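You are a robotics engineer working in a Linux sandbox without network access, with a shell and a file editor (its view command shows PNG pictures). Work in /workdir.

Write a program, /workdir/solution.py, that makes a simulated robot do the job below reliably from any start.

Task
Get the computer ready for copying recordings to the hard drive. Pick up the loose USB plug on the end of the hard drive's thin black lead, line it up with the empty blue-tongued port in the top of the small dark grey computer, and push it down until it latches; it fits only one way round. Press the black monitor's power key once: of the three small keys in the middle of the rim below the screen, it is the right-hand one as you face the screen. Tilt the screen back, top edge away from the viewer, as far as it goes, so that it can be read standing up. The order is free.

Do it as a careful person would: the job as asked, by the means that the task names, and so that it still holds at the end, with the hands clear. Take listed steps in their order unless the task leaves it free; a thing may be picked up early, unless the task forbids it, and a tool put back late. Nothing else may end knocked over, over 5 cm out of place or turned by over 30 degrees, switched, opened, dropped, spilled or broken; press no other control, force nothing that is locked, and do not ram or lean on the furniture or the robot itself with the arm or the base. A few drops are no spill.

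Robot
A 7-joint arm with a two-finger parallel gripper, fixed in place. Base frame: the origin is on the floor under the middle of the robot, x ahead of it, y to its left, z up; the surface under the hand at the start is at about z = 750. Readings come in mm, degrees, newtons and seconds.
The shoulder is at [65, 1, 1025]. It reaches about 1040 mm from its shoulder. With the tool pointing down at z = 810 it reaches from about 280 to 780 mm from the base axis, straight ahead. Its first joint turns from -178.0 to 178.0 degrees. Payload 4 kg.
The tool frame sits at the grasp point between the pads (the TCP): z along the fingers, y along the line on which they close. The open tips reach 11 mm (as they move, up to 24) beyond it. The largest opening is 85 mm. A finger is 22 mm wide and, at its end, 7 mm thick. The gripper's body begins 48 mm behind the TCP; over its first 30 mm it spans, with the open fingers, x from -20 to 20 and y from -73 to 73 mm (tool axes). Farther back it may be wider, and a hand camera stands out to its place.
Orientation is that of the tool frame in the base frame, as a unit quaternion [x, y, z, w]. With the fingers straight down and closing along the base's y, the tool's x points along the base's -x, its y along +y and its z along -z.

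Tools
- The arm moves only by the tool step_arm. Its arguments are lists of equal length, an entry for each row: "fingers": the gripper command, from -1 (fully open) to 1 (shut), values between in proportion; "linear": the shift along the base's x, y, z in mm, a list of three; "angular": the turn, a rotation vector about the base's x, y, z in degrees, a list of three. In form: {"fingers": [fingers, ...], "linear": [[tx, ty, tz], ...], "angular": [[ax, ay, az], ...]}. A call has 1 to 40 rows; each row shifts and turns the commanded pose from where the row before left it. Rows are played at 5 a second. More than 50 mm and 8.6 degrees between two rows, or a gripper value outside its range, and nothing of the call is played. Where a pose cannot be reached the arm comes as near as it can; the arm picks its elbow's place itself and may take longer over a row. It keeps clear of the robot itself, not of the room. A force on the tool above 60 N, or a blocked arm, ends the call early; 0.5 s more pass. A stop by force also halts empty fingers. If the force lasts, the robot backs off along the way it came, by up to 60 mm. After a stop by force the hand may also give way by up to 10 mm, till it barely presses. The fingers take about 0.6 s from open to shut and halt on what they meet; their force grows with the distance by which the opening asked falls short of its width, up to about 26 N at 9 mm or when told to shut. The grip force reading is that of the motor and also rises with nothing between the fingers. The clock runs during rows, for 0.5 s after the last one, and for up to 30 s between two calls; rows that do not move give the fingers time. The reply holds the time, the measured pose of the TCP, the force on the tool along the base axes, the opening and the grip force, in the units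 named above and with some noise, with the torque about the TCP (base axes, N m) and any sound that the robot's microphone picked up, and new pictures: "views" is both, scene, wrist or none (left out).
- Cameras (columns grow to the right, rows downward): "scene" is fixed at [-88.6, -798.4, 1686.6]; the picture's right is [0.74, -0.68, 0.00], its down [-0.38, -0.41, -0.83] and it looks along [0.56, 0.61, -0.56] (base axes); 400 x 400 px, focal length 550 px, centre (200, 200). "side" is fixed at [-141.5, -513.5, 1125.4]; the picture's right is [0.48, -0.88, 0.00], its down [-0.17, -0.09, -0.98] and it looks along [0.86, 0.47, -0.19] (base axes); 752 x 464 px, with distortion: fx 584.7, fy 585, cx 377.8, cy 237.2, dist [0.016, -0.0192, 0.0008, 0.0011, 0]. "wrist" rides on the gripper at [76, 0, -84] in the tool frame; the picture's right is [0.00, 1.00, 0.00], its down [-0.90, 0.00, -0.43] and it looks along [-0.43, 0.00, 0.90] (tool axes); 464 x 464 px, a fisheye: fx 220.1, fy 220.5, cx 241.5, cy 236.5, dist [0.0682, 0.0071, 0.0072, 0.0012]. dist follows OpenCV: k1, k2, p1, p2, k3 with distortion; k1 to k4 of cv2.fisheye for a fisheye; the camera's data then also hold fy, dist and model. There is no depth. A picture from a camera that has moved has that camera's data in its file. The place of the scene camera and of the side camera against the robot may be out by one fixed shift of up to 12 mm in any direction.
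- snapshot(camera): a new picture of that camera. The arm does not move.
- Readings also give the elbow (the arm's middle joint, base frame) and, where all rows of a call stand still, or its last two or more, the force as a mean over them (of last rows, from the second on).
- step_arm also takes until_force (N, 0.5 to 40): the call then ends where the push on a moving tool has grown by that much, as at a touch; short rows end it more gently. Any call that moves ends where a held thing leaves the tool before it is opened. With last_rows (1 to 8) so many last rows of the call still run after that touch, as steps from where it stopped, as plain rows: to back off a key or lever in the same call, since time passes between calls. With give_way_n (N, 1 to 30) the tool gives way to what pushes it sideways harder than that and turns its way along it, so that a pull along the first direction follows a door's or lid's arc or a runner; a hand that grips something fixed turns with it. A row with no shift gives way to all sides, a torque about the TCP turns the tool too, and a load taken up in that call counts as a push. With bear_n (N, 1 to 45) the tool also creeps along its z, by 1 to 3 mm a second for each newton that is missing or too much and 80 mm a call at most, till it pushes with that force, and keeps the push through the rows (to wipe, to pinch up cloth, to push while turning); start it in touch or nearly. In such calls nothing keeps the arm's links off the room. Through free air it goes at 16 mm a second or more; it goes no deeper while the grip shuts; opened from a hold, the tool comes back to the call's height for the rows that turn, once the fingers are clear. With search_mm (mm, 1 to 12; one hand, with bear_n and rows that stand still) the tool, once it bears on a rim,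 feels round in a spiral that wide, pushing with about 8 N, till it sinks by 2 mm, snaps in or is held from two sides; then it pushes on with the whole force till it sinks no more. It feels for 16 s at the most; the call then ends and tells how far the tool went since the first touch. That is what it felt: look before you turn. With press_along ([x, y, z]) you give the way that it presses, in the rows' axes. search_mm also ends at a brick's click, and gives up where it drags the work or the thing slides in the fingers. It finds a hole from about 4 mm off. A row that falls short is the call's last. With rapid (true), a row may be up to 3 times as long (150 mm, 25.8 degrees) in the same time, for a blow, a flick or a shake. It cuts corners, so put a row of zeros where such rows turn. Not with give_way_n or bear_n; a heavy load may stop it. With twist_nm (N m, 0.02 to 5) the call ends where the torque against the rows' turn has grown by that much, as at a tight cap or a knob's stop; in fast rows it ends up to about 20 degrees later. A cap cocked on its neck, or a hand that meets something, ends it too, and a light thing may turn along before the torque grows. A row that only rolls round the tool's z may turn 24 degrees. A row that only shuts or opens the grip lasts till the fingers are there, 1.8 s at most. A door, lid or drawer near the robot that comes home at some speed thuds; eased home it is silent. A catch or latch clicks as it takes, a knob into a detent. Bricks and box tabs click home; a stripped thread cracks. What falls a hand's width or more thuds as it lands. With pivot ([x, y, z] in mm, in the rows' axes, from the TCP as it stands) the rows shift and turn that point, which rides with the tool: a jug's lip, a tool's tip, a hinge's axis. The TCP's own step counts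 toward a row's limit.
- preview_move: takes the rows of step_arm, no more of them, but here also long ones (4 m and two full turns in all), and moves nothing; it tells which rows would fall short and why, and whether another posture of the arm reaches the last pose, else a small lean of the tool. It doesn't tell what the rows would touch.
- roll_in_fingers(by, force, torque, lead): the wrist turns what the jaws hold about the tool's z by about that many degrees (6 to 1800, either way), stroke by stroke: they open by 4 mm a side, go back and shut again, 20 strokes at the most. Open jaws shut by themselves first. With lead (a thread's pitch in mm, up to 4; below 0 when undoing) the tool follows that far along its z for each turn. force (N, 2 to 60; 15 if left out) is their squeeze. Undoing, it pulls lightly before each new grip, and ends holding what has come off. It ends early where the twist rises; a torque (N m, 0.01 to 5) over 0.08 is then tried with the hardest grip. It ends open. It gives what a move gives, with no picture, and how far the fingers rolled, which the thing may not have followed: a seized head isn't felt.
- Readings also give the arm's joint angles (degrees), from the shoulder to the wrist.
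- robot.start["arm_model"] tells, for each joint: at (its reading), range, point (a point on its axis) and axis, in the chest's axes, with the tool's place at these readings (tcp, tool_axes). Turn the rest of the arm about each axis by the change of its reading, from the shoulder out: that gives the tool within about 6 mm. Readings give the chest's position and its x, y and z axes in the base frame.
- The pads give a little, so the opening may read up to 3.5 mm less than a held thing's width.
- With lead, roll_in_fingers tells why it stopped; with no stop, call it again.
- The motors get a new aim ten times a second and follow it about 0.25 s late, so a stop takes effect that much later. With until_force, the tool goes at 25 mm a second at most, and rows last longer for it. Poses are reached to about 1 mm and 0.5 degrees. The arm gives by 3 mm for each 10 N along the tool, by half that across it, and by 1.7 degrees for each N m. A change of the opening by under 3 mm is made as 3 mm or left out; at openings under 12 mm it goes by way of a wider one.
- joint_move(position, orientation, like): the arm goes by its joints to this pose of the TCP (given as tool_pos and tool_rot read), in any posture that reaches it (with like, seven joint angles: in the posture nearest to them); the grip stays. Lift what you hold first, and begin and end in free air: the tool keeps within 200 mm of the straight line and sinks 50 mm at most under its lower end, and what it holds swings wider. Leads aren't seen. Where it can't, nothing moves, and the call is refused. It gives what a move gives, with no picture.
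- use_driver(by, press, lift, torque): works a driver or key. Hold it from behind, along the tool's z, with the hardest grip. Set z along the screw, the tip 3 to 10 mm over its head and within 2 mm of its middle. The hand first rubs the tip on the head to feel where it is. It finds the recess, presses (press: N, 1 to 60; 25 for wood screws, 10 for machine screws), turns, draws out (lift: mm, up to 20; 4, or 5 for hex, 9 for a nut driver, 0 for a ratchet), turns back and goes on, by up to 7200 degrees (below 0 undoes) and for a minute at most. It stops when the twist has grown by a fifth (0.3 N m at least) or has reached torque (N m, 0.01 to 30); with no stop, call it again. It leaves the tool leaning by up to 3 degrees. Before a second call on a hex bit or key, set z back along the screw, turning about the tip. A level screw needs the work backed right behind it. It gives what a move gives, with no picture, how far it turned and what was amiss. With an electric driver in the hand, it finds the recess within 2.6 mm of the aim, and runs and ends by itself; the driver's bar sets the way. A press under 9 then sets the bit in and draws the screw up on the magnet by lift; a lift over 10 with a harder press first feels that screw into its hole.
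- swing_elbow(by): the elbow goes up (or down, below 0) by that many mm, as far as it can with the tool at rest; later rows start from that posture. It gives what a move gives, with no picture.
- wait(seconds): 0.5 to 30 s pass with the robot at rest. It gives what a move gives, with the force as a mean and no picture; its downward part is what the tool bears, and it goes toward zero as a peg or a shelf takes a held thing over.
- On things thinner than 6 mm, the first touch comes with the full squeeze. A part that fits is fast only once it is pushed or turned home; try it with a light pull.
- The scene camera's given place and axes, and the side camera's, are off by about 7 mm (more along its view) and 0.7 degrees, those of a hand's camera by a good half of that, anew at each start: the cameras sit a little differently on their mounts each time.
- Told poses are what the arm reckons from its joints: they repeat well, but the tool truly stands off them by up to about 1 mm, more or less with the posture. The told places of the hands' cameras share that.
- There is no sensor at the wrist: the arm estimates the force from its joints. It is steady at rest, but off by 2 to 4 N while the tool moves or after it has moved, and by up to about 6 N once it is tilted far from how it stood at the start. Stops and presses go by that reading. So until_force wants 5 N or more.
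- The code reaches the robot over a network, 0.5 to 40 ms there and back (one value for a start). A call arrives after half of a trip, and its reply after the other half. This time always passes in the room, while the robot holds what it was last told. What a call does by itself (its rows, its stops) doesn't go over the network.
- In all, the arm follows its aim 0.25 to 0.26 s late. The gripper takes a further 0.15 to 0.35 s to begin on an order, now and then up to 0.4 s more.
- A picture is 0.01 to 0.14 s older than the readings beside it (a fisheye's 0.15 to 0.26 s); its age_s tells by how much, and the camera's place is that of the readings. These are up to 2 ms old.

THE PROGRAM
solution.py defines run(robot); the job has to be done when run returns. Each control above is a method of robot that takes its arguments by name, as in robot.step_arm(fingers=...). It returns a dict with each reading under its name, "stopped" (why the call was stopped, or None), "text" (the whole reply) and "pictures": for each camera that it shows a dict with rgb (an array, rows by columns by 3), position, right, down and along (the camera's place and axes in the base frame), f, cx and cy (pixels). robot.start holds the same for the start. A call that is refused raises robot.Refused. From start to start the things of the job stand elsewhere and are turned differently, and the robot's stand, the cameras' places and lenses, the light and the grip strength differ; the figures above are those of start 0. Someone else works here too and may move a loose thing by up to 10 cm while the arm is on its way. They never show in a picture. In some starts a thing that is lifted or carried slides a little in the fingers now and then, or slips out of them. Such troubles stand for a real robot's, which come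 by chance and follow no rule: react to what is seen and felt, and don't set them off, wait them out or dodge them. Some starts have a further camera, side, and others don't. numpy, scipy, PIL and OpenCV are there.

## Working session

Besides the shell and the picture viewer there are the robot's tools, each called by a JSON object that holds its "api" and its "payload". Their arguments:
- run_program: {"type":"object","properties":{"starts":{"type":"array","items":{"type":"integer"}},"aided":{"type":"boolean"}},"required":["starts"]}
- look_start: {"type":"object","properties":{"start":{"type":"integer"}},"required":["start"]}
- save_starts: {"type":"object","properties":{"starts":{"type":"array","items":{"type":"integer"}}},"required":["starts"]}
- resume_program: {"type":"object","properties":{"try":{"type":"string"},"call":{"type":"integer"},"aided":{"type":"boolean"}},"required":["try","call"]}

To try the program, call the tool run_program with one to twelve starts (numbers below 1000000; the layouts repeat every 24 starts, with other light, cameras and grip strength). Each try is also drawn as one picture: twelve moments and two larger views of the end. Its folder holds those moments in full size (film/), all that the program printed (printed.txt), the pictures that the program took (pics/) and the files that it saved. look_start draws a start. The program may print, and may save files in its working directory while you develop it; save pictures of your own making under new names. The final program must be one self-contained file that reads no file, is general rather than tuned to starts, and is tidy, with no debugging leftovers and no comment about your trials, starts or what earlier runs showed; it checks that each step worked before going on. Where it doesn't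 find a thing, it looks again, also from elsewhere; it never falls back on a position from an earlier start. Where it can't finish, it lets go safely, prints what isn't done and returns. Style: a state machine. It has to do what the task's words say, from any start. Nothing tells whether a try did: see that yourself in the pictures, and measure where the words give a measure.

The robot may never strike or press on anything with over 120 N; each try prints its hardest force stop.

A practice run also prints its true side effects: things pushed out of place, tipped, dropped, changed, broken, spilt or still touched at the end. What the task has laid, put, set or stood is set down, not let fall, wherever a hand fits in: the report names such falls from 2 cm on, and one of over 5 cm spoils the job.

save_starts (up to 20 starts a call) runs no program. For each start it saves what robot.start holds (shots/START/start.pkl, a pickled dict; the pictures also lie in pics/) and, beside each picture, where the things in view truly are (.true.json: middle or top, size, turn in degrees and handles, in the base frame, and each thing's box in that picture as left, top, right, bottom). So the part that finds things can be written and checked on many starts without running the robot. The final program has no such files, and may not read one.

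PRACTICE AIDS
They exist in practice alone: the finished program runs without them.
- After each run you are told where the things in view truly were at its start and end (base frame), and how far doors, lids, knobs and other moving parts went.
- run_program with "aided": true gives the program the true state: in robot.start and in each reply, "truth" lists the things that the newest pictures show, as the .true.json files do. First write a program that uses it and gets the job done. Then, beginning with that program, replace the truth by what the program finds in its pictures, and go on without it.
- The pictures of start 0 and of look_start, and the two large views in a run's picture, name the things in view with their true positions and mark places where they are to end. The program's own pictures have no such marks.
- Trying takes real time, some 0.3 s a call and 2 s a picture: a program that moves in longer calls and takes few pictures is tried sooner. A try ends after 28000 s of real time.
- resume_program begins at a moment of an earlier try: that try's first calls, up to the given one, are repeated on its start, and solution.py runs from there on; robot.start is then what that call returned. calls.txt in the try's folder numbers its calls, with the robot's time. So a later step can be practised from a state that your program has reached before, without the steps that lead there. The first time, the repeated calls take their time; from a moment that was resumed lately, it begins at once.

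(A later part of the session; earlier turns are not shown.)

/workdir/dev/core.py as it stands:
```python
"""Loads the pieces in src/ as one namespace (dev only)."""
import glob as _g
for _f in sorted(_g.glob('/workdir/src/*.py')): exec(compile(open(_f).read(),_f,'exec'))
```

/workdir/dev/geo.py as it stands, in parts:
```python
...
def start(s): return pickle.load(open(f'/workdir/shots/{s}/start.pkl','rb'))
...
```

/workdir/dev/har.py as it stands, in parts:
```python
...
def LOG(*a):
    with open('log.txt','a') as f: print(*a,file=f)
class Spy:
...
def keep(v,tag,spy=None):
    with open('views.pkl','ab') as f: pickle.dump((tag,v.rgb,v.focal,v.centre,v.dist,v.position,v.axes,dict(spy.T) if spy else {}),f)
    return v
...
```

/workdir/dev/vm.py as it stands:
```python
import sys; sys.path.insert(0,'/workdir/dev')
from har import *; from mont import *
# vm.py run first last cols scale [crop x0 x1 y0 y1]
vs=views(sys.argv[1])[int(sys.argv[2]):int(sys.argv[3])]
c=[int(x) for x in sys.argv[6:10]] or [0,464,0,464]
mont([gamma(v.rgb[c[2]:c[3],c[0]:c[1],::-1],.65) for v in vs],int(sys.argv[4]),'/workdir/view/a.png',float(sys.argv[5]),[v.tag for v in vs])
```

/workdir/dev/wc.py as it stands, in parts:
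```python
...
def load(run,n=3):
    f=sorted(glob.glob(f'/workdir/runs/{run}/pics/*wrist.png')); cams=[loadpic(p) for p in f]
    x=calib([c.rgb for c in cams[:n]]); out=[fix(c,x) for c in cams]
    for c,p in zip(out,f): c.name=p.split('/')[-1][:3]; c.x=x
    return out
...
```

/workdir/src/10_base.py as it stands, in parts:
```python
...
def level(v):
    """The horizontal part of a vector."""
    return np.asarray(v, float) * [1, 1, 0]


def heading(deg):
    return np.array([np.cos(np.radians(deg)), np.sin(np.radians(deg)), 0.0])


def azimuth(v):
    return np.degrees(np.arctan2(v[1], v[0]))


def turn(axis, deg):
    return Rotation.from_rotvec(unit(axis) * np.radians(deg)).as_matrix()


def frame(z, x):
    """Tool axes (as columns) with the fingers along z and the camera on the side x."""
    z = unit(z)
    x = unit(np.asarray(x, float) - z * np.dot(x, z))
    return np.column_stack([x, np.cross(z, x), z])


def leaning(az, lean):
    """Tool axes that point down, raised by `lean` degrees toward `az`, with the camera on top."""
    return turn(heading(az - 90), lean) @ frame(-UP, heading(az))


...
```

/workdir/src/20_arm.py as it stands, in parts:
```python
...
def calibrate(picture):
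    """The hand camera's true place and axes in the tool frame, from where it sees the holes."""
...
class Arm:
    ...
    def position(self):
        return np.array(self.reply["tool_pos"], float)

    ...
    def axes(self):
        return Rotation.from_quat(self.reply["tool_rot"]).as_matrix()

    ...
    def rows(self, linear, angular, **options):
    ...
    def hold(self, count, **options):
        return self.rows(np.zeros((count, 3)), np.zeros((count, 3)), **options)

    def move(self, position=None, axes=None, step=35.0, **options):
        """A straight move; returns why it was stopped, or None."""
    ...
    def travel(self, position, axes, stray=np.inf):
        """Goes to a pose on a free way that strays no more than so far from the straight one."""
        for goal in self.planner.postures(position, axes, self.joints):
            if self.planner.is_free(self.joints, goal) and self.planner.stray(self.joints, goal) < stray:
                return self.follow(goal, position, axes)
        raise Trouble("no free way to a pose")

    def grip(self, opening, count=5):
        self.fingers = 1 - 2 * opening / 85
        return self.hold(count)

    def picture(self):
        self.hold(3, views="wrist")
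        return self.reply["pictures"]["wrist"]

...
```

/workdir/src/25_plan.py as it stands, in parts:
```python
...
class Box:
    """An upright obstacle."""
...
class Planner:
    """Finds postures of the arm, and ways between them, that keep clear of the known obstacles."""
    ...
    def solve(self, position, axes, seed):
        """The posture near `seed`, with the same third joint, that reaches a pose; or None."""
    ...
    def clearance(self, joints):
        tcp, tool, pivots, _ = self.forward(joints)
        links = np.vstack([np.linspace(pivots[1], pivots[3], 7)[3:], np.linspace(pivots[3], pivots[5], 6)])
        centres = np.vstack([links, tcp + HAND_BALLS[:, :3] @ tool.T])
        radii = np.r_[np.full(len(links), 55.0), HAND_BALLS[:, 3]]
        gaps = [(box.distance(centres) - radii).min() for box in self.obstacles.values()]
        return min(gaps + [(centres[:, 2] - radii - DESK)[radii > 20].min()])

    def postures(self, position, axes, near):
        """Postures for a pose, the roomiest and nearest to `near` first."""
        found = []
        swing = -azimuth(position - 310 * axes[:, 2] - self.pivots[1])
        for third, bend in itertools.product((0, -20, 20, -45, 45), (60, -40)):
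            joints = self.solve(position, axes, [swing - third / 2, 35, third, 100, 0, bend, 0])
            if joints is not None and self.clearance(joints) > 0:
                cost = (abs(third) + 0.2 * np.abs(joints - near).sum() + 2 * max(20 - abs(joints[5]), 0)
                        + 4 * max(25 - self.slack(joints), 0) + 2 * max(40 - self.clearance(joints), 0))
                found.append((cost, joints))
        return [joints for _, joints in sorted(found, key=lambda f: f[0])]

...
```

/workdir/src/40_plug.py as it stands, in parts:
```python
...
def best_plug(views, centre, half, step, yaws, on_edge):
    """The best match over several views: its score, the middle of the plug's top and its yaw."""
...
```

View /workdir/view/a.png

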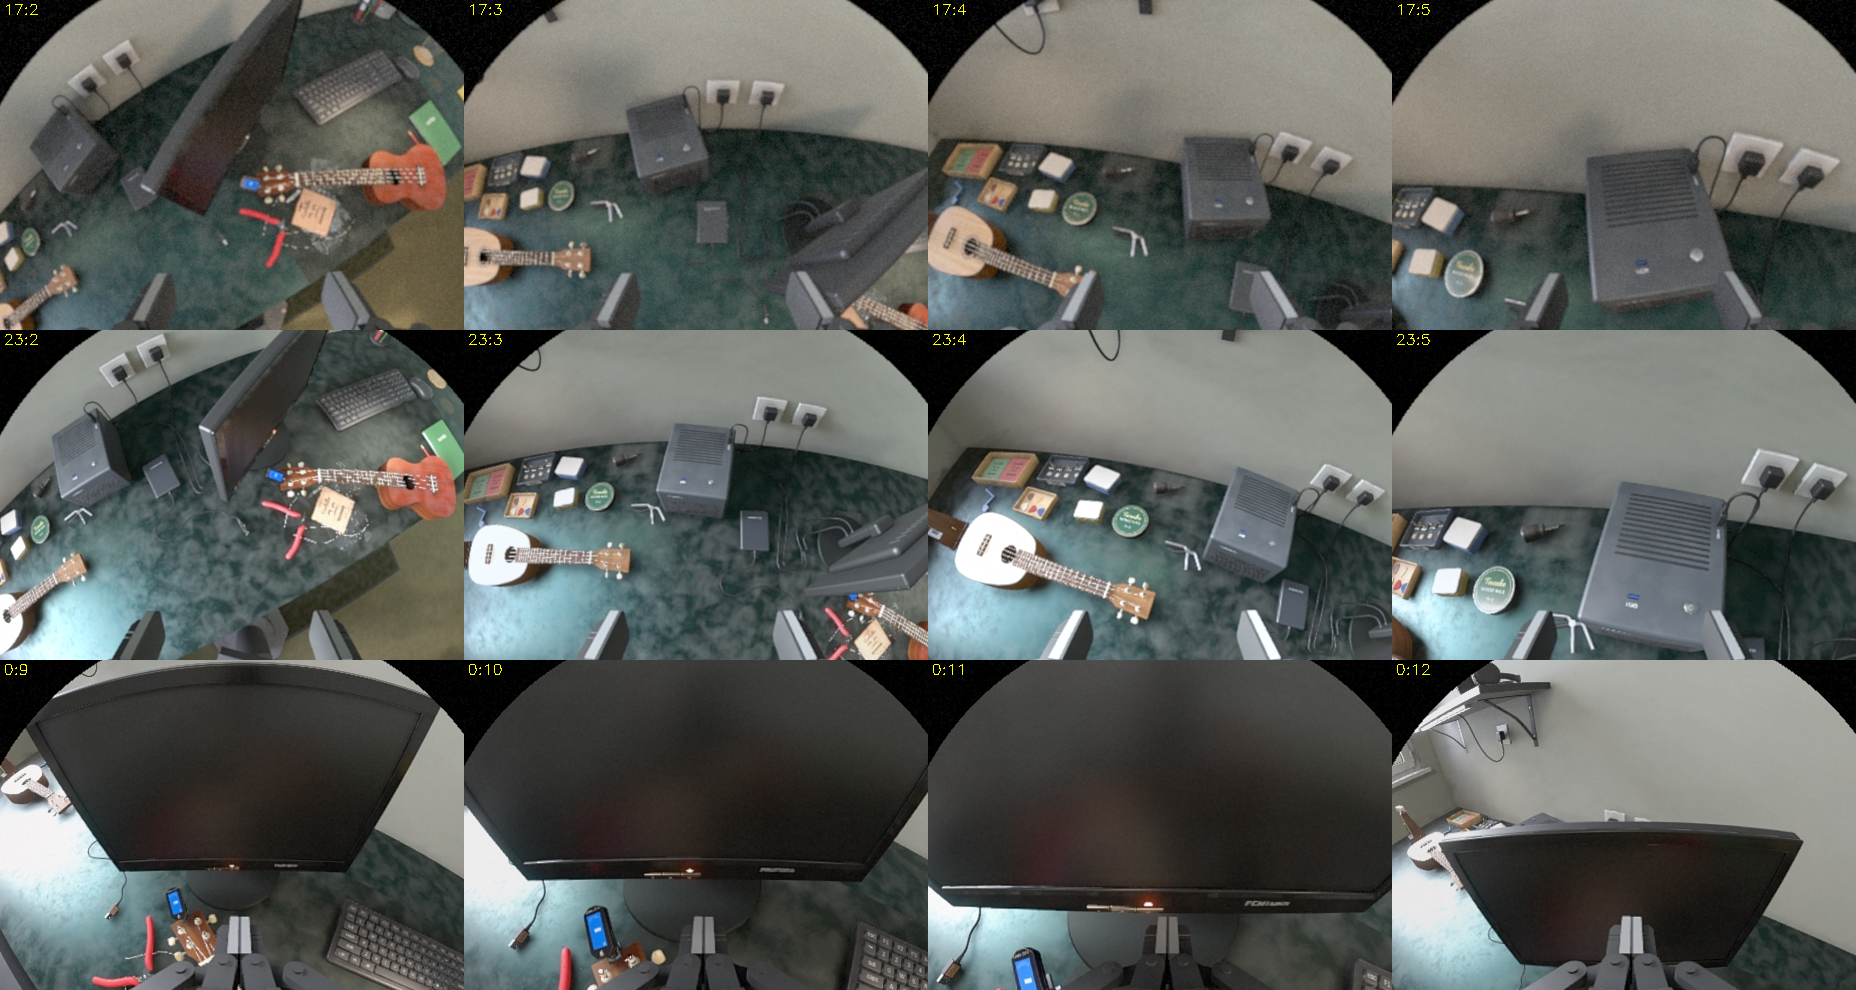

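```bash
cd /workdir && for s in 0 3; do grep -v -E "TRUTH|FIND" runs/013_start$s/log.txt | head -31 | sed -E 's/F \[[^]]*\] //' | cut -c1-100; done; python3 - <<'EOF'
import sys; sys.path.insert(0,'dev')
from core import *; import geo
P=Planner(geo.start(0)); print(P.hinges[0],P.limits)
EOF
```

```text
1 step_ 0.9 [375.6, -24.4, 1240.2] o 85.2 0.1 q [110, -25, 72, 70, 27, 116, 152]   
2 step_ 2.1 [375.6, -24.4, 1239.9] o 85.2 0.1 q [110, -25, 72, 70, 27, 116, 152]   PIC
[ 78.7255564    0.94296379 -90.32365578]
3 joint 5.5 [329.9, -18.7, 1289.0] o 85.2 0.0 q [74, -16, 48, 69, 18, 114, 101]   
4 joint 8.7 [337.2, 7.6, 1282.9] o 85.2 0.0 q [35, -6, 23, 68, 9, 112, 51]   
5 joint 11.9 [380.3, 0.0, 1239.5] o 85.2 0.1 q [3, 3, 4, 68, 0, 109, 1]   
6 joint 14.6 [423.6, -20.5, 1084.5] o 85.2 0.1 q [-2, 1, 7, 100, -7, 71, 17]   
7 joint 17.3 [379.9, -59.6, 950.3] o 85.2 0.0 q [-7, -2, 11, 133, -14, 32, 33]   
8 step_ 18.6 [380.2, -59.6, 950.2] o 35.7 0.1 q [-7, -2, 11, 133, -14, 32, 33]   
9 joint 21.5 [401.8, -207.8, 894.5] o 35.7 0.0 q [-20, 12, 9, 136, 24, 6, 7]   
10 joint 24.4 [413.4, -161.3, 822.0] o 35.7 0.1 q [-41, 27, -2, 138, 72, -19, -29]   
11 step_ 25.5 [413.5, -161.5, 822.2] o 35.7 0.0 q [-41, 27, -2, 138, 72, -19, -29]   PIC
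12 step_ 27.4 [435.0, -159.4, 777.6] o 35.7 0.1 q [-33, 36, 5, 137, 57, -25, -16]   
13 step_ 29.3 [435.4, -159.6, 777.8] o 8.1 26.3 q [-33, 36, 5, 137, 57, -25, -17]   
14 step_ 30.4 [435.4, -159.6, 777.8] o 8.1 25.6 q [-33, 36, 5, 137, 57, -25, -17]   PIC
15 step_ 32.3 [435.6, -159.4, 828.7] o 7.5 25.6 q [-43, 27, -7, 134, 81, -16, -41]   
16 step_ 38.6 [420.5, 139.6, 830.0] o 8.1 25.7 q [39, 32, -5, 121, -130, -41, 44]   
17 step_ 40.4 [419.6, 140.4, 830.2] o 8.1 25.9 q [39, 32, -5, 121, -130, -42, 44]   PIC
18 step_ 43.2 [419.8, 140.4, 781.6] o 8.1 25.9 q [42, 39, -2, 122, -122, -35, 34]   
19 step_ 45.7 [419.6, 140.5, 781.7] o 30.0 0.1 q [42, 39, -2, 122, -122, -35, 34]   
20 step_ 47.4 [404.9, 158.9, 823.2] o 30.0 0.2 q [42, 33, -6, 120, -130, -43, 39]   
21 step_ 48.5 [405.2, 158.6, 823.3] o 30.0 0.2 q [42, 33, -6, 120, -130, -43, 39]   PIC
23 joint 51.6 [375.9, 194.2, 835.6] o 29.7 0.1 q [-1, 36, -46, 117, -142, -44, 61]   
24 step_ 52.8 [376.0, 194.2, 835.6] o 29.7 0.2 q [-1, 36, -46, 117, -142, -44, 61]   PIC
25 step_ 54.2 [376.0, 194.2, 835.6] o 34.8 0.0 q [-1, 36, -46, 117, -142, -44, 61]   
26 joint 57.9 [574.0, 216.6, 862.2] o 34.8 0.0 q [-1, 34, -23, 115, -92, 1, 11]   
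27 joint 61.6 [432.1, 108.2, 824.6] o 34.8 0.0 q [0, 34, 1, 113, -32, 44, -48]   
28 step_ 62.7 [432.2, 108.3, 824.5] o 34.8 0.0 q [0, 34, 1, 113, -32, 44, -48]   PIC
29 step_ 65.1 [426.4, 126.2, 778.2] o 34.8 0.1 q [0, 40, -2, 116, -36, 36, -45]   
30 step_ 67.0 [426.3, 126.2, 778.2] o 8.1 25.7 q [0, 40, -2, 116, -36, 36, -45]   
31 step_ 68.1 [426.3, 126.2, 778.2] o 8.1 25.4 q [0, 40, -2, 116, -36, 36, -45]   PIC
1 step_ 1.1 [366.3, 86.4, 1240.0] o 85.3 0.1 q [127, -20, 78, 69, 22, 113, 139]   
2 step_ 2.3 [366.3, 86.5, 1239.7] o 85.3 0.2 q [127, -20, 78, 69, 22, 114, 139]   PIC
[ 74.41580352   3.73782571 -75.2602737 ]
3 joint 5.4 [338.6, 49.2, 1281.8] o 85.3 0.1 q [82, -12, 51, 68, 14, 112, 94]   
4 joint 8.5 [345.1, 38.5, 1276.1] o 85.3 0.0 q [48, -5, 30, 68, 8, 111, 46]   
5 joint 11.5 [380.3, -0.2, 1239.4] o 85.3 0.1 q [6, 3, 7, 68, 0, 109, 1]   
6 joint 14.2 [422.9, -21.4, 1084.2] o 85.3 0.1 q [1, 0, 10, 100, -8, 71, 18]   
7 joint 16.9 [379.4, -60.0, 950.1] o 85.3 0.0 q [-4, -2, 14, 133, -14, 31, 34]   
8 step_ 18.4 [379.4, -59.9, 950.1] o 35.6 0.1 q [-4, -2, 14, 133, -14, 31, 34]   
9 joint 21.3 [402.8, -207.9, 894.6] o 35.6 0.1 q [-20, 12, 10, 136, 25, 5, 6]   
10 joint 24.2 [412.9, -161.1, 822.3] o 35.6 0.0 q [-41, 27, -1, 138, 72, -20, -30]   
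11 step_ 25.4 [412.8, -161.2, 822.1] o 35.6 0.1 q [-41, 27, -1, 138, 72, -20, -30]   PIC
12 step_ 27.4 [436.2, -159.7, 778.1] o 35.6 0.1 q [-33, 36, 5, 136, 58, -25, -17]   
13 step_ 29.4 [436.1, -159.7, 778.1] o 8.1 34.8 q [-33, 36, 5, 136, 58, -25, -17]   
14 step_ 30.5 [436.1, -159.7, 778.1] o 8.1 34.8 q [-33, 36, 5, 136, 58, -25, -17]   PIC
15 step_ 32.4 [436.4, -160.3, 827.8] o 7.6 34.8 q [-43, 28, -8, 135, 78, -15, -38]   
16 step_ 38.5 [418.8, 140.1, 829.6] o 8.1 35.1 q [13, 35, -40, 129, -102, -50, 36]   
17 step_ 39.6 [419.1, 140.1, 830.0] o 7.6 34.2 q [13, 35, -40, 129, -102, -50, 36]   PIC
18 step_ 41.8 [420.5, 140.2, 799.4] o 7.6 35.1 q [30, 61, -32, 94, -124, -91, 71]   
19 step_ 44.5 [420.3, 139.9, 775.2] o 7.6 34.3 q [30, 64, -32, 93, -123, -90, 70] stopped in row 11:
20 step_ 45.6 [420.3, 139.9, 775.2] o 7.6 34.6 q [30, 64, -32, 93, -123, -90, 70]   PIC
22 step_ 47.0 [420.1, 140.6, 779.9] o 19.7 0.0 q [30, 64, -32, 93, -123, -90, 70]   
23 step_ 48.1 [420.1, 140.4, 780.0] o 19.7 0.0 q [30, 64, -32, 93, -123, -90, 70]   
24 step_ 49.2 [420.1, 140.4, 780.0] o 19.7 0.1 q [30, 64, -32, 93, -123, -90, 70]   PIC
26 step_ 51.0 [415.7, 179.6, 811.6] o 19.7 0.1 q [33, 62, -34, 87, -127, -96, 73]   
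27 step_ 52.1 [415.7, 179.4, 810.9] o 19.7 0.1 q [33, 62, -34, 87, -127, -96, 73]   PIC
29 joint 56.1 [347.7, 160.6, 835.1] o 19.7 0.1 q [-4, 31, -46, 124, -143, -39, 83]   
30 step_ 57.3 [347.6, 160.6, 834.9] o 19.7 0.0 q [-4, 31, -46, 124, -143, -39, 83]   PIC
[0. 0. 1.] [[-175.  175.]
 [-126.  126.]
 [-175.  175.]
 [   2.  145.]
 [-175.  175.]
 [-117.  117.]
 [-175.  175.]]
```

```bash
cd /workdir && python3 - <<'EOF'
s=open('src/25_plan.py').read()
s=s.replace("swing = -azimuth(position - 310 * axes[:, 2] - self.pivots[1])","swing = azimuth(position - 310 * axes[:, 2] - self.pivots[1])")
s=s.replace("""        for third, bend in itertools.product((0, -20, 20, -45, 45), (60, -40)):
            joints = self.solve(position, axes, [swing - third / 2, 35, third, 100, 0, bend, 0])
            if joints is not None and self.clearance(joints) > 0:
                cost = (abs(third) + 0.2 * np.abs(joints - near).sum() + 2 * max(20 - abs(joints[5]), 0)
""","""        for third, bend in itertools.product((0, -20, 20, -45, 45), (60, -40)):
            joints = self.solve(position, axes, [swing + third / 2, 35, third, 100, 0, bend, 0])
            if joints is not None and self.clearance(joints) > 0:
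                cost = (abs(third) + 0.1 * np.abs(joints - near).sum() + 2 * max(20 - abs(joints[5]), 0)
                        + max(abs(joints[4]) - 80, 0)
""")
open('src/25_plan.py','w').write(s)
EOF
cat > dev/exp022.py <<'EOF'
import sys; sys.path.insert(0,'/workdir/dev')
from har import *
from core import *
DOWN=[0,0,-1]
def run(robot):
    robot=Spy(robot); a=Arm(robot); T=robot.T
    def tr(): LOG('    TRUTH',T['hard drive plug']['centre'],T['hard drive plug']['foot_top_z'],T.get('external hard drive',{}).get('centre'),(a.axes.T@(T['hard drive plug']['centre']-a.position)).round(1))
    def look(tag): v=keep(a.look(),tag,robot); tr(); return v
    def find(vs,c):
        s,m,y=best_plug(vs,c,40,1.0,np.arange(0,360,10),True); s,m,y=best_plug(vs,m,3,.5,y+np.arange(-10,11,2),True); LOG('    FIND',round(s,2),m.round(1),y)
        return level(m),y
    import geo
    pl=np.array(T['hard drive plug']['centre']); cc=T['small computer']; c=np.array(cc['centre'])
    ex=heading(cc['yaw']); ey=heading(cc['yaw']+90); port=c+65*UP-27.2*ex-69.5*ey
    h=max([-ex,ey],key=lambda v:v@port); flat=h@ey>.5
    p=a.position; p[2]=1240; a.go(p); a.mount=calibrate(a.picture()); pickle.dump(a.mount,open('mount.pkl','wb'))
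    t=heading(185); R=leaning(5,28)
    a.planner.obstacles={'m':Box([646,-328,932],30.7,[40,446,366]),'c':Box(c,cc['yaw'],[170,220,130])}
    a.travel(np.array([380,0,1240.]),leaning(0,0))
    ha=azimuth(h); Rv=leaning(ha,60)
    a.travel(port+100*UP-80*h,Rv); look('port1'); a.go(port+45*UP-20*h,Rv); look('port2'); a.go(port+100*UP-80*h,Rv)
    a.travel(np.array([400,-60,950.]),leaning(5,28)); a.grip(35,1)
    G=level(pl)+4*t+751.2*UP-R@[-11,0,24.5]
    a.travel(G-50*R[:,2],R); find([look('first')],pl)
    a.go(G,R,10); a.grip(0); look('held')
    a.go(G+50*UP,R,8)
    S=np.array([420,140,0.]); y2=130; t2=heading(y2); R2=leaning(y2+180,28)
    a.go(S+830*UP,R2,25); look('carried')
    a.go(S+(G[2]+12)*UP,R2,15); a.move(S+(G[2]+.5)*UP,R2,3,until_force=6); a.grip(30)
    a.go(a.position-50*R2[:,2],None,10); m,y=find([look('released')],S)
    t=heading(y); R=frame(-UP,-t); a.travel(m+835*UP+76*t,R); a.grip(16.3 if flat else 35)
    m,y=find([look('above')],m); t=heading(y); L=heading(y+90)
    if flat:
        b=90; g=16.3; R=frame(-np.cos(np.radians(30))*UP+.5*L,-t)
        P0=m-6*t+3.5*L+750*UP
        def P(th): return P0+15.8*(np.cos(np.radians(108-th))*L+np.sin(np.radians(108-th))*UP)-R@[0,g/2,24.4]
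        a.go(P(0)+20*UP,R); a.go(P(0)+1*UP,R,6); a.hold(5,bear_n=8,press_along=DOWN)
        d=np.diff([P(th) for th in np.linspace(0,56,22)],axis=0)
        a.rows(d,0*d,bear_n=8,press_along=DOWN); a.grip(0)
        cc_=a.position+a.axes@[0,0,24.4]
        a.go(level(cc_)+(757+24.4)*UP,frame(-UP,-t)); a.hold(8,bear_n=18,press_along=DOWN); look('flat')
        TIP=np.array([-28,0,a.position[2]-754])
    else:
        b=68; z=np.cos(np.radians(b))*t-np.sin(np.radians(b))*UP; R=frame(z,-UP)
        tip=m+PLUG_MIDDLE*t; G=tip-(14+22*np.sin(np.radians(b)))*t+751.2*UP-R@[11,0,24.5]
        a.go(G-30*z,R); a.go(G,R,8); a.grip(0); look('regrasp')
        TIP=a.axes.T@(tip+757.5*UP-a.position)
    LOG('TIP',TIP)
    a.go(a.position+80*UP,None,15); look('lifted')
    az=azimuth(port-[60,0,0]); Ri=leaning(ha,b)
    a.travel(np.array([60,0,900])+430*heading(az),leaning(az,0),60)
    a.go(np.array([60,0,960])+600*heading(az),leaning(az,b),20); look('pitched')
    a.go(port+25*UP-Ri@TIP,Ri,20); look('over'); robot.snapshot(camera='side')
    a.go(port+6*UP-Ri@TIP,Ri,10); look('near')
    a.move(port-12*UP-Ri@TIP,Ri,1,until_force=8); look('touch')
    a.hold(10,bear_n=20,search_mm=4,press_along=DOWN); look('searched'); robot.snapshot(camera='side'); LOG('tip',a.position+a.axes@TIP-port)
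    a.grip(35); look('open'); a.go(a.position-60*a.axes[:,2],None,10); look('back'); a.go(a.position+60*UP-60*h,None,20); look('away')
EOF
cp dev/exp022.py solution.py
```

```text
(no output)
```

{"api": "run_program", "payload": {"starts": [3,10], "aided": true}}

```text
start 3: the program crashed; ended at 84 s after 41 calls; force stops 0; side effects: none; picture: runs/022_start3/film.png
truly, at the start (base frame, mm): hard drive plug middle [442.0, -159.0, 757.0], turned 33.0 degrees; small computer middle [881.0, 111.0, 815.0], turned -98.0 degrees; monitor power key middle [621.0, -348.0, 820.0], slid to -0.0 (shut 0.0, open 1.0); monitor screen middle [636.0, -334.0, 962.0], turned to 0.0 degrees (shut -15.0, open 4.0); hard drive lead middle [540.0, -27.0, 753.0]
truly, at the end (base frame, mm): hard drive plug middle [418.0, 142.0, 757.0], turned 174.0 degrees; small computer middle [881.0, 111.0, 815.0], turned -98.0 degrees; monitor power key middle [621.0, -348.0, 820.0], slid to -0.0 (shut 0.0, open 1.0); monitor screen middle [636.0, -334.0, 962.0], turned to 0.0 degrees (shut -15.0, open 4.0); hard drive lead middle [555.0, 57.0, 753.0]; spruce ukulele e string tuning peg middle [548.0, 339.0, 765.0], turned to 0.0 degrees (shut 0.0, open 360.0); spruce ukulele c string tuning peg middle [632.0, 339.0, 766.0], turned to -0.0 degrees (shut 0.0, open 360.0); external hard drive middle [690.0, -25.0, 758.0], turned -90.0 degrees; spruce ukulele g string tuning peg middle [632.0, 373.0, 774.0], turned to -0.0 degrees (shut 0.0, open 360.0); capo lever middle [739.0, 265.0, 755.0], turned to 0.0 degrees (shut 0.0, open -24.0); ukulele capo middle [732.0, 292.0, 755.0], turned -90.0 degrees; side cutting pliers middle [352.0, -279.0, 757.0],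 turned -90.0 degrees; pliers handle middle [433.0, -278.0, 758.0], turned to -0.0 degrees (shut 0.0, open 62.0); monitor video lead middle [776.0, -114.0, 786.0]; tuner display middle [516.0, -295.0, 800.0], turned to -0.0 degrees (shut -150.0, open 150.0)
truly, parts that move: monitor power key slides from 0 (shut) to 1 (open) mm: -0 at the start, -0 to -0 on the way, -0 at the end; monitor screen turns from -15 (shut) to 4 (open) degrees: 0 at the start, 0 to 0 on the way, 0 at the end; capo lever turns from 0 (shut) to -24 (open) degrees: 0 at the start, 0 to 0 on the way, 0 at the end; computer power button slides from 0 (shut) to 2 (open) mm: -0 at the start, -0 to -0 on the way, -0 at the end; spruce ukulele g string tuning peg turns from 0 (shut) to 360 (open) degrees: -0 at the start, -0 to -0 on the way, -0 at the end; pliers handle turns from 0 (shut) to 62 (open) degrees: -0 at the start, -0 to -0 on the way, -0 at the end; tuner display turns from -150 (shut) to 150 (open) degrees: -0 at the start, -0 to -0 on the way, -0 at the end; mahogany ukulele c string tuning peg turns from 0 (shut) to 360 (open) degrees: -0 at the start, -0 to -0 on the way, -0 at the end
Traceback (most recent call last):
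  File "solution.py", line 49, in run
    a.go(a.position+80*UP,None,15); look('lifted')
    ~~~~^^^^^^^^^^^^^^^^^^^^^^^^^^
  File "/workdir/src/20_arm.py", line 101, in go
    raise Trouble(stopped)
core.Trouble: stopped in row 6: the held thing left the tool; the commanded pose is now the measured one

start 10: the program ran to its end; ended at 124 s after 60 calls; force stops 0; side effects: none; picture: runs/022_start10/film.png
truly, at the start (base frame, mm): hard drive plug middle [442.0, -159.0, 757.0], turned 33.0 degrees; small computer middle [933.0, 89.0, 815.0], turned 179.0 degrees; monitor power key middle [621.0, -348.0, 820.0], slid to -0.0 (shut 0.0, open 1.0); monitor screen middle [636.0, -334.0, 962.0], turned to 0.0 degrees (shut -15.0, open 4.0); tuner display middle [516.0, -295.0, 800.0], turned to -0.0 degrees (shut -150.0, open 150.0); monitor dimmer key middle [599.0, -312.0, 820.0], slid to -0.0 (shut 0.0, open 1.0); pliers handle middle [433.0, -278.0, 758.0], turned to -0.0 degrees (shut 0.0, open 62.0); clip tuner middle [513.0, -304.0, 774.0], turned -26.0 degrees; side cutting pliers middle [352.0, -279.0, 757.0], turned -90.0 degrees; mahogany ukulele c string tuning peg middle [460.0, -318.0, 768.0], turned to -0.0 degrees (shut 0.0, open 360.0); mahogany ukulele g string tuning peg middle [445.0, -349.0, 776.0], turned to -0.0 degrees (shut 0.0, open 360.0); medium white string offcut middle [422.0, -297.0, 752.0]; monitor brighter key middle [610.0, -330.0, 820.0], slid to -0.0 (shut 0.0, open 1.0); long white string offcut middle [314.0, -342.0, 754.0]; medium white string offcut middle [336.0, -358.0, 756.0]; hard drive lead middle [540.0, -27.0, 753.0]
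truly, at the end (base frame, mm): hard drive plug middle [957.0, 158.0, 892.0], turned 179.0 degrees; small computer middle [933.0, 89.0, 815.0], turned 179.0 degrees; monitor power key middle [621.0, -348.0, 820.0], slid to -0.0 (shut 0.0, open 1.0); monitor screen middle [636.0, -334.0, 962.0], turned to 0.0 degrees (shut -15.0, open 4.0); computer power button middle [893.0, 160.0, 881.0], slid to -0.0 (shut 0.0, open 2.0); hard drive lead middle [835.0, 119.0, 844.0]; video plug middle [861.0, 30.0, 895.0], turned 179.0 degrees; capo lever middle [739.0, 265.0, 755.0], turned to 0.0 degrees (shut 0.0, open -24.0); ukulele capo middle [732.0, 292.0, 755.0], turned -90.0 degrees; external hard drive middle [743.0, 6.0, 758.0], turned -145.0 degrees; computer plug middle [1018.0, -60.0, 880.0], turned -90.0 degrees; stubby screwdriver middle [925.0, 370.0, 766.0], turned -65.0 degrees; computer cord middle [954.0, -79.0, 781.0]; wax tin lid middle [785.0, 435.0, 768.0], turned -90.0 degrees; wax tin middle [785.0, 435.0, 760.0], turned -90.0 degrees; monitor video lead middle [835.0, -158.0, 792.0]
truly, parts that move: monitor power key slides from 0 (shut) to 1 (open) mm: -0 at the start, -0 to -0 on the way, -0 at the end; monitor screen turns from -15 (shut) to 4 (open) degrees: 0 at the start, 0 to 0 on the way, 0 at the end; tuner display turns from -150 (shut) to 150 (open) degrees: -0 at the start, -0 to -0 on the way, -0 at the end; monitor dimmer key slides from 0 (shut) to 1 (open) mm: -0 at the start, -0 to -0 on the way, -0 at the end; pliers handle turns from 0 (shut) to 62 (open) degrees: -0 at the start, -0 to -0 on the way, -0 at the end; mahogany ukulele c string tuning peg turns from 0 (shut) to 360 (open) degrees: -0 at the start, -0 to -0 on the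 way, -0 at the end; mahogany ukulele g string tuning peg turns from 0 (shut) to 360 (open) degrees: -0 at the start, -0 to -0 on the way, -0 at the end; monitor brighter key slides from 0 (shut) to 1 (open) mm: -0 at the start, -0 to -0 on the way, -0 at the end
```

```bash
cd /workdir && tail -18 runs/022_start3/log.txt | cut -c1-170; echo; tail -30 runs/022_start10/log.txt | cut -c1-220; python3 dev/vm.py 022_start10 7 20 5 1.3 100 390 80 400
```

```text
    FIND 1.89 [423.2 136.9 765. ] 108
29 joint 61.2 [365.1, 153.3, 775.8] F [6.9, -6.4, 13.9] o 31.3 2.4 q [62, 43, 39, 117, -22, 39, -75]   
30 joint 63.5 [399.7, 209.6, 835.5] F [-1.4, -0.7, -0.6] o 29.7 0.0 q [33, 29, 2, 113, -1, 38, -103]   
31 step_ 65.5 [399.6, 209.5, 834.6] F [-0.5, -0.4, -0.3] o 16.7 0.1 q [33, 29, 1, 113, -1, 38, -103]   
32 step_ 66.6 [399.6, 209.5, 834.6] F [-0.4, -0.5, -0.1] o 16.7 0.0 q [33, 29, 1, 113, -1, 38, -103]   PIC
    TRUTH [423.0, 138.0, 757.0] [750.0, 765.0] [690.0, -25.0, 758.0] [74.8  0.1 78. ]
    FIND 2.15 [422.1 138.7 765. ] 108
33 step_ 68.3 [443.3, 139.1, 801.9] F [-0.6, 1.3, 0.4] o 16.7 0.0 q [20, 52, 2, 81, -2, 77, -90]   
34 step_ 69.7 [444.0, 139.3, 782.5] F [-0.2, -0.8, 2.4] o 16.7 0.1 q [20, 54, 2, 81, -2, 76, -90]   
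35 step_ 71.2 [444.3, 139.4, 780.6] F [-1.6, -1.6, 6.8] o 17.3 1.8 q [20, 54, 2, 80, -2, 76, -90]   
36 step_ 75.9 [430.1, 134.9, 778.1] F [1.9, -1.6, 9.1] o 17.3 1.8 q [20, 53, 2, 84, -2, 73, -90]   
37 step_ 77.8 [429.5, 134.9, 778.4] F [-0.4, -1.9, 8.8] o 14.9 34.7 q [20, 53, 2, 84, -2, 73, -90]   
38 step_ 79.5 [417.4, 131.3, 778.6] F [0.0, -1.3, 2.5] o 14.9 34.3 q [22, 35, 2, 119, -2, 26, -90]   
39 step_ 81.7 [417.9, 131.6, 778.5] F [-2.5, -2.7, 17.6] o 14.9 34.8 q [22, 35, 2, 119, -2, 26, -90]   
40 step_ 82.8 [418.2, 131.6, 778.5] F [-2.1, -2.5, 17.4] o 14.9 34.7 q [22, 35, 2, 119, -2, 26, -90]   PIC
    TRUTH [416.0, 136.0, 754.0] [750.0, 758.0] [690.0, -25.0, 758.0] [-5.   0.9 24.5]
TIP [-28.    0.   24.5]
41 step_ 84.3 [417.3, 131.1, 841.4] F [-0.1, -0.7, -0.9] o 0.0 25.7 q [22, 27, 3, 116, -2, 37, -90] stopped in row 6: the held thing left the tool; the commanded pose is 

39 step_ 79.8 [427.2, 125.8, 858.5] F [-1.0, 1.4, -1.5] o 8.1 25.5 q [-10, 31, -18, 111, -18, 45, -64]   
40 step_ 80.9 [427.2, 125.6, 858.1] F [-1.2, 1.4, -1.4] o 8.1 26.1 q [-10, 31, -18, 111, -18, 45, -64]   PIC
    TRUTH [424.0, 137.0, 837.0] [830.0, 845.0] [690.0, -25.0, 758.0] [-3.  -0.5 24. ]
41 joint 83.3 [452.5, 100.1, 870.4] F [-0.5, 1.6, -0.6] o 8.1 25.6 q [0, 29, -9, 107, -9, 49, -32]   
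42 joint 85.6 [483.0, 74.2, 900.2] F [-0.6, 2.6, -0.2] o 8.1 25.9 q [9, 26, -1, 102, 0, 52, 0]   
43 step_ 88.7 [651.5, 103.2, 960.1] F [-2.8, 3.4, -1.1] o 8.1 25.6 q [10, 33, 0, 132, 0, -52, 0]   
44 step_ 89.8 [651.5, 103.3, 960.0] F [-3.0, 3.3, 0.0] o 8.1 25.4 q [10, 33, 0, 131, 0, -52, 0]   PIC
    TRUTH [672.0, 107.0, 949.0] [926.0, 972.0] [690.0, -25.0, 758.0] [-2.4 -0.1 23.4]
45 step_ 93.3 [940.9, 159.5, 939.5] F [-2.5, 3.3, -0.7] o 8.1 25.7 q [26, 60, 22, 67, -34, -12, 9]   
46 step_ 94.5 [940.9, 159.0, 939.1] F [-2.6, 3.3, -0.6] o 8.1 25.7 q [26, 60, 22, 67, -34, -12, 9]   PIC
    TRUTH [962.0, 159.0, 928.0] [905.0, 951.0] [743.0, 6.0, 758.0] [-2.4 -0.4 23.7]
48 step_ 95.5 [940.4, 158.6, 919.0] F [-3.5, 2.4, -1.9] o 8.1 25.7 q [24, 62, 20, 68, -31, -14, 9]   
49 step_ 96.7 [940.4, 159.0, 919.5] F [-3.5, 2.4, -2.0] o 8.1 26.1 q [24, 62, 20, 68, -31, -14, 9]   PIC
    TRUTH [961.0, 159.0, 908.0] [885.0, 932.0] [743.0, 6.0, 758.0] [-2.9 -0.3 23.4]
50 step_ 100.7 [940.2, 158.9, 914.2] F [-3.2, 2.1, -1.3] o 8.1 26.3 q [24, 62, 20, 68, -31, -16, 8] stopped in row 17: the force on the tool changed by as much as was asked; the commanded pose now lies on the row's line,
51 step_ 101.8 [941.1, 159.1, 914.3] F [-2.7, 2.6, -1.8] o 8.1 26.5 q [24, 62, 20, 68, -32, -14, 9]   PIC
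    TRUTH [962.0, 159.0, 903.0] [880.0, 926.0] [743.0, 6.0, 758.0] [-2.6 -0.2 23.6]
52 step_ 114.5 [934.6, 158.3, 899.2] F [-3.7, 3.7, -0.5] o 8.1 25.7 q [23, 65, 15, 72, -26, -31, 4] stopped in row 10: it sank and bears again, or is held from two sides; the commanded pose is now the measured one ['the 
53 step_ 115.6 [934.6, 158.3, 899.2] F [-3.2, 3.7, -0.1] o 8.1 25.7 q [23, 65, 15, 72, -26, -31, 4]   PIC
    TRUTH [957.0, 158.0, 892.0] [868.0, 916.0] [743.0, 6.0, 758.0] [-1.6  0.1 23.5]
tip [ -1.62530274  -0.70032126 -10.98413093]
55 step_ 117.5 [934.5, 158.5, 898.3] F [-4.2, 3.9, -2.3] o 35.2 0.0 q [23, 66, 15, 72, -25, -32, 4]   
56 step_ 118.7 [934.5, 158.4, 898.2] F [-4.1, 3.9, -2.4] o 35.2 0.0 q [23, 66, 15, 72, -25, -32, 4]   PIC
    TRUTH [957.0, 158.0, 892.0] [868.0, 916.0] [743.0, 6.0, 758.0] [-0.6  0.2 23.3]
57 step_ 120.4 [876.2, 159.4, 912.1] F [-3.5, 3.1, -1.8] o 35.2 0.1 q [25, 59, 14, 86, -24, -39, 2]   
58 step_ 121.5 [876.4, 159.0, 911.8] F [-3.4, 3.1, -1.9] o 35.2 0.1 q [25, 59, 14, 86, -24, -39, 2]   PIC
    TRUTH [957.0, 158.0, 892.0] [868.0, 916.0] [743.0, 6.0, 758.0] [ 0.2  0.2 83. ]
59 step_ 123.0 [816.8, 160.1, 971.7] F [-2.8, 3.2, -1.8] o 35.2 0.0 q [28, 48, 14, 99, -25, -41, 4]   
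60 step_ 124.1 [816.7, 160.1, 971.8] F [-2.8, 3.1, -1.6] o 35.2 0.1 q [28, 48, 14, 99, -25, -41, 4]   PIC
    TRUTH [957.0, 158.0, 892.0] [868.0, 916.0] [743.0, 6.0, 758.0] [-43.6   0.9 155.4]
```

View /workdir/view/a.png

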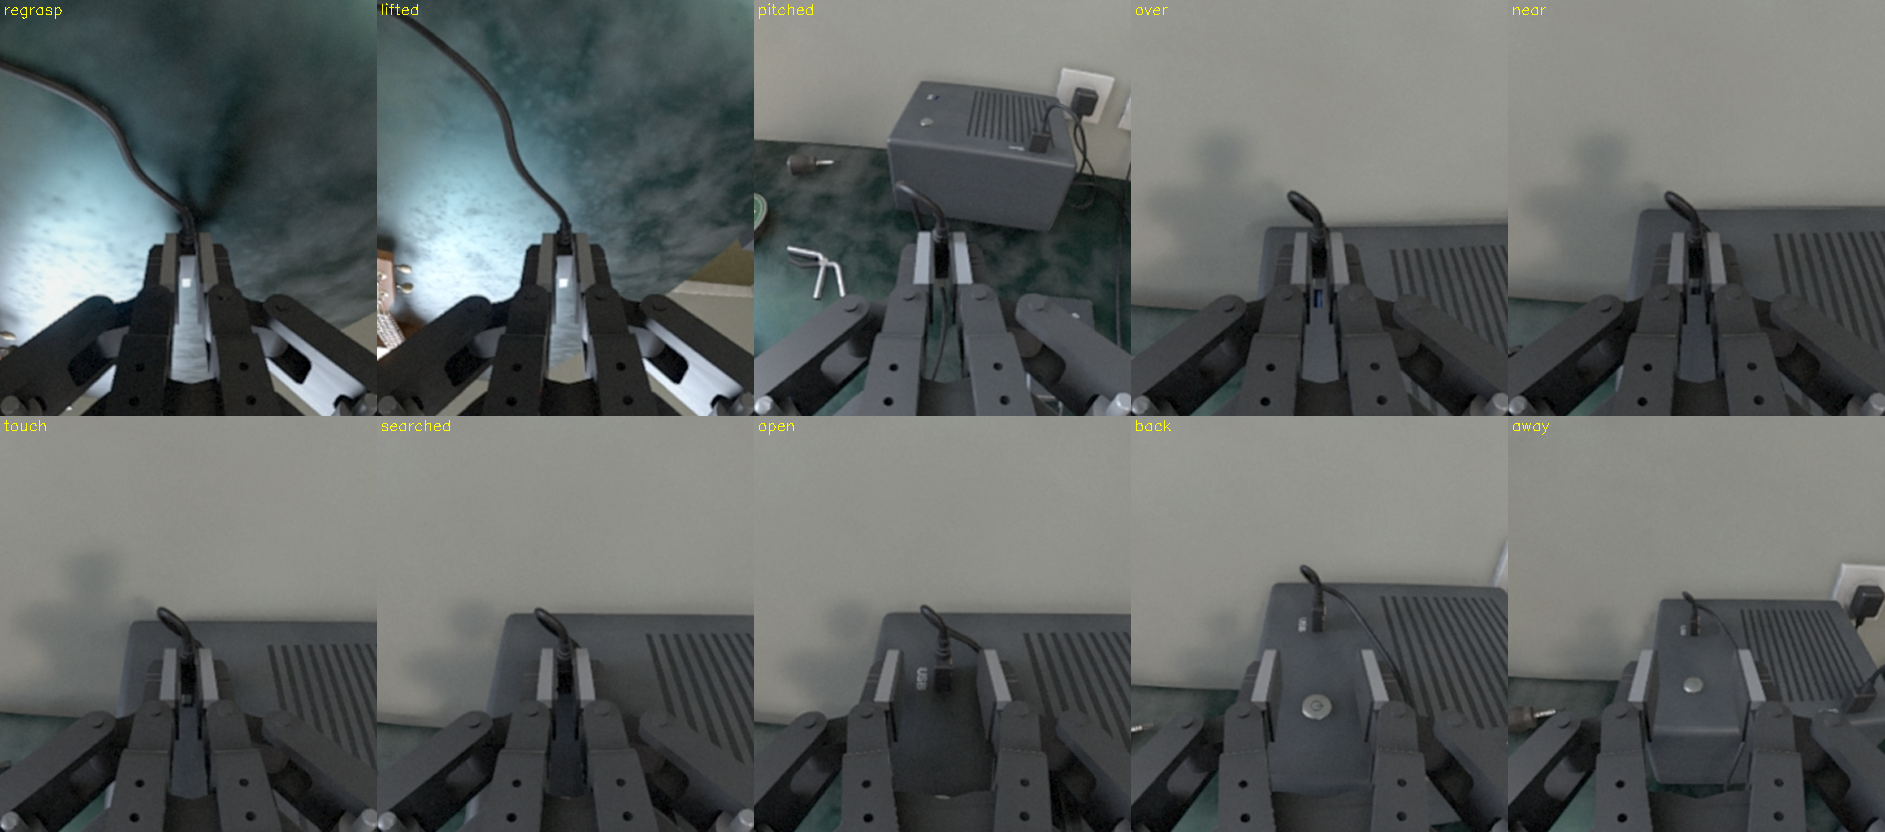

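```bash
cd /workdir
cat > solution.py <<'EOF'
import sys; sys.path.insert(0,'/workdir/dev')
from har import *
from core import *
DOWN=[0,0,-1]
def run(robot):
    robot=Spy(robot); a=Arm(robot); T=robot.T; a.fingers=1
    a.mount=pickle.load(open('/workdir/runs/022_start3/mount.pkl','rb'))
    def tr(): LOG('    TRUTH',T['hard drive plug']['centre'],T['hard drive plug']['foot_top_z'],(a.axes.T@(T['hard drive plug']['centre']-a.position)).round(1))
    def look(tag): v=keep(a.look(),tag,robot); tr(); return v
    a.move(a.position+15*UP,None,5); look('15'); robot.wait(seconds=10); look('wait')
    for k in range(8):
        a.move(a.position+12*UP,None,5); look('up')
        if a.opening<5: break
EOF
```

```text
(no output)
```

{"api": "resume_program", "payload": {"try": "022_start3", "call": 40, "aided": true}}

```text
start 3: the program ran to its end; ended at 98 s after 6 calls; force stops 0; side effects: none; picture: runs/023_start3/film.png
truly, at the start (base frame, mm): hard drive plug middle [442.0, -159.0, 757.0], turned 33.0 degrees; small computer middle [881.0, 111.0, 815.0], turned -98.0 degrees; monitor power key middle [621.0, -348.0, 820.0], slid to -0.0 (shut 0.0, open 1.0); monitor screen middle [636.0, -334.0, 962.0], turned to 0.0 degrees (shut -15.0, open 4.0); hard drive lead middle [540.0, -27.0, 753.0]
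truly, at the end (base frame, mm): hard drive plug middle [415.0, 133.0, 757.0], turned 178.0 degrees; small computer middle [881.0, 111.0, 815.0], turned -98.0 degrees; monitor power key middle [621.0, -348.0, 820.0], slid to -0.0 (shut 0.0, open 1.0); monitor screen middle [636.0, -334.0, 962.0], turned to 0.0 degrees (shut -15.0, open 4.0); hard drive lead middle [556.0, 55.0, 753.0]; spruce ukulele e string tuning peg middle [548.0, 339.0, 765.0], turned to 0.0 degrees (shut 0.0, open 360.0); spruce ukulele c string tuning peg middle [632.0, 339.0, 766.0], turned to -0.0 degrees (shut 0.0, open 360.0); external hard drive middle [690.0, -25.0, 758.0], turned -90.0 degrees; spruce ukulele g string tuning peg middle [632.0, 373.0, 774.0], turned to -0.0 degrees (shut 0.0, open 360.0); capo lever middle [739.0, 265.0, 755.0], turned to 0.0 degrees (shut 0.0, open -24.0); ukulele capo middle [732.0, 292.0, 755.0], turned -90.0 degrees; side cutting pliers middle [352.0, -279.0, 757.0], turned -90.0 degrees; pliers handle middle [433.0, -278.0, 758.0], turned to -0.0 degrees (shut 0.0, open 62.0); monitor video lead middle [776.0, -114.0, 786.0]; tuner display middle [516.0, -295.0, 800.0], turned to -0.0 degrees (shut -150.0, open 150.0); clip tuner middle [513.0, -304.0, 774.0], turned -26.0 degrees
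truly, parts that move: monitor power key slides from 0 (shut) to 1 (open) mm: -0 at the start, -0 to -0 on the way, -0 at the end; monitor screen turns from -15 (shut) to 4 (open) degrees: 0 at the start, 0 to 0 on the way, 0 at the end; capo lever turns from 0 (shut) to -24 (open) degrees: 0 at the start, 0 to 0 on the way, 0 at the end; pliers handle turns from 0 (shut) to 62 (open) degrees: -0 at the start, -0 to -0 on the way, -0 at the end; tuner display turns from -150 (shut) to 150 (open) degrees: -0 at the start, -0 to -0 on the way, -0 at the end; mahogany ukulele c string tuning peg turns from 0 (shut) to 360 (open) degrees: -0 at the start, -0 to -0 on the way, -0 at the end; tuner clip lever turns from -3 (shut) to 20 (open) degrees: -3.3 at the start, -3.3 to -3.3 on the way, -3.3 at the end; mahogany ukulele g string tuning peg turns from 0 (shut) to 360 (open) degrees: -0 at the start, -0 to -0 on the way, -0 at the end
```

```bash
cd /workdir && cut -c1-150 runs/023_start3/log.txt;  python3 dev/vm.py 023_start3 0 10 10 1.3 170 320 150 330
```

```text
1 step_ 84.1 [417.2, 131.2, 786.0] F [0.5, 0.0, -0.7] o 14.9 34.5 q [22, 34, 2, 119, -2, 27, -90]   
2 step_ 85.2 [417.2, 131.1, 785.7] F [0.4, -0.1, -0.5] o 14.9 34.6 q [22, 34, 2, 119, -2, 27, -90]   PIC
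    TRUTH [416.0, 136.0, 761.0] [757.0, 765.0] [-5.1 -0.3 24.7]
3 wait 95.8 [417.3, 131.1, 785.8] F [0.5, 0.0, -0.5] o 14.9 34.9 q [22, 34, 2, 119, -2, 27, -90]   
4 step_ 96.9 [417.3, 131.1, 785.8] F [0.5, -0.1, -0.7] o 14.9 34.8 q [22, 34, 2, 119, -2, 27, -90]   PIC
    TRUTH [416.0, 136.0, 761.0] [757.0, 765.0] [-5.1 -0.2 24.8]
5 step_ 97.8 [417.1, 131.1, 794.2] F [1.1, -1.3, 0.2] o 15.1 0.2 q [22, 33, 2, 118, -2, 29, -90]   
6 step_ 98.3 [417.1, 131.1, 794.0] F [1.2, -1.1, 0.1] o 0.0 25.5 q [22, 33, 2, 118, -2, 29, -90] stopped in row 1: the held thing left the tool; the c
    TRUTH [415.0, 133.0, 757.0] [750.0, 765.0] [-2.6  1.5 37. ]
```

View /workdir/view/a.png

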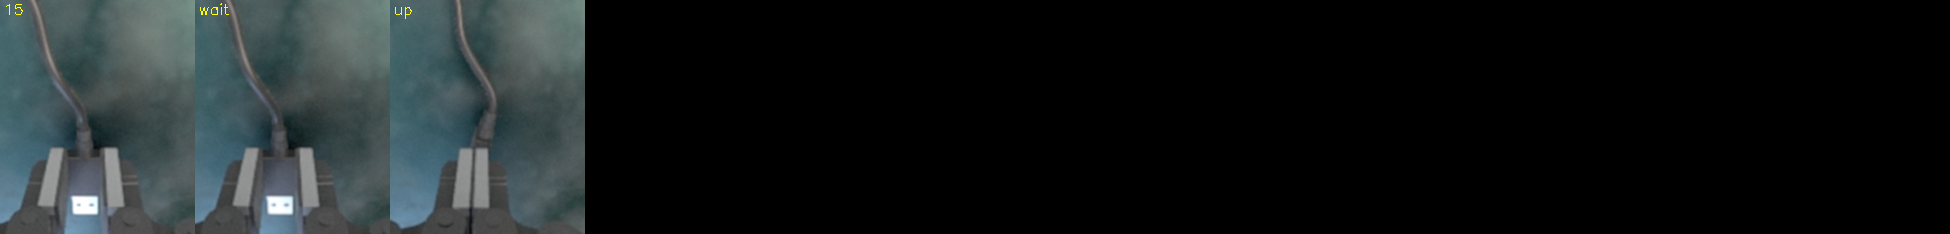

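```bash
cd /workdir && cat > solution.py <<'EOF'
import sys; sys.path.insert(0,'/workdir/dev')
from har import *
from core import *
DOWN=[0,0,-1]
def run(robot):
    robot=Spy(robot); a=Arm(robot); T=robot.T
    a.mount=pickle.load(open('/workdir/runs/022_start3/mount.pkl','rb'))
    def tr(): LOG('    TRUTH',T['hard drive plug']['centre'],T['hard drive plug']['foot_top_z'],(a.axes.T@(T['hard drive plug']['centre']-a.position)).round(1))
    def look(tag): v=keep(a.look(),tag,robot); tr(); return v
    def find(vs,c):
        s,m,y=best_plug(vs,c,40,1.0,np.arange(0,360,10),True); s,m,y=best_plug(vs,m,3,.5,y+np.arange(-10,11,2),True); LOG('    FIND',round(s,2),m.round(1),y)
        return level(m),y
    m=np.array([422,138.,0]); y=108
    for e,g in ((0,15.9),(2,15.9),(-2,15.9),(1,15.6),(-1,15.6)):
        LOG('ATTEMPT',e,g)
        t=heading(y); a.grip(30,3); a.grip(g,1); a.go(m+835*UP+76*t,frame(-UP,-t)); m,y=find([look('above')],m)
        t=heading(y); L=heading(y+90); R=frame(-np.cos(np.radians(30))*UP+.5*L,-t)
        P0=m-5*t+(3.5+e)*L+750*UP
        def P(th): return P0+15.8*(np.cos(np.radians(108-th))*L+np.sin(np.radians(108-th))*UP)-R@[0,g/2,24.4]
        a.go(P(0)+20*UP,R); a.go(P(0)+1*UP,R,6); a.hold(5,bear_n=8,press_along=DOWN)
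        d=np.diff([P(th) for th in np.linspace(0,56,22)],axis=0)
        a.rows(d,0*d,bear_n=8,press_along=DOWN); look('end')
        B=a.axes@[0,-g/2,24.4]; LOG('B edge',a.position+B)
        a.rows([[0,0,0]]*10,[3*t]*10 if (turn(t,30)@R[:,2])[2]<-.99 else [-3*t]*10,pivot=B.tolist()); a.aim=a.position,a.axes; look('upright')
        a.grip(0); LOG('RESULT',a.opening,a.position[2]-774.4)
        a.hold(8,bear_n=18,press_along=DOWN); look('flat'); LOG('RESULT2',a.opening,a.position[2]-774.4)
        z=a.position[2]
        if a.opening>12:
            s=a.move(a.position+60*UP,None,15); look('up')
            if not s: a.move(level(a.position)+(z+2)*UP,None,15)
        a.grip(30); a.move(level(a.position)+830*UP,None,15)
EOF
```

```text
(no output)
```

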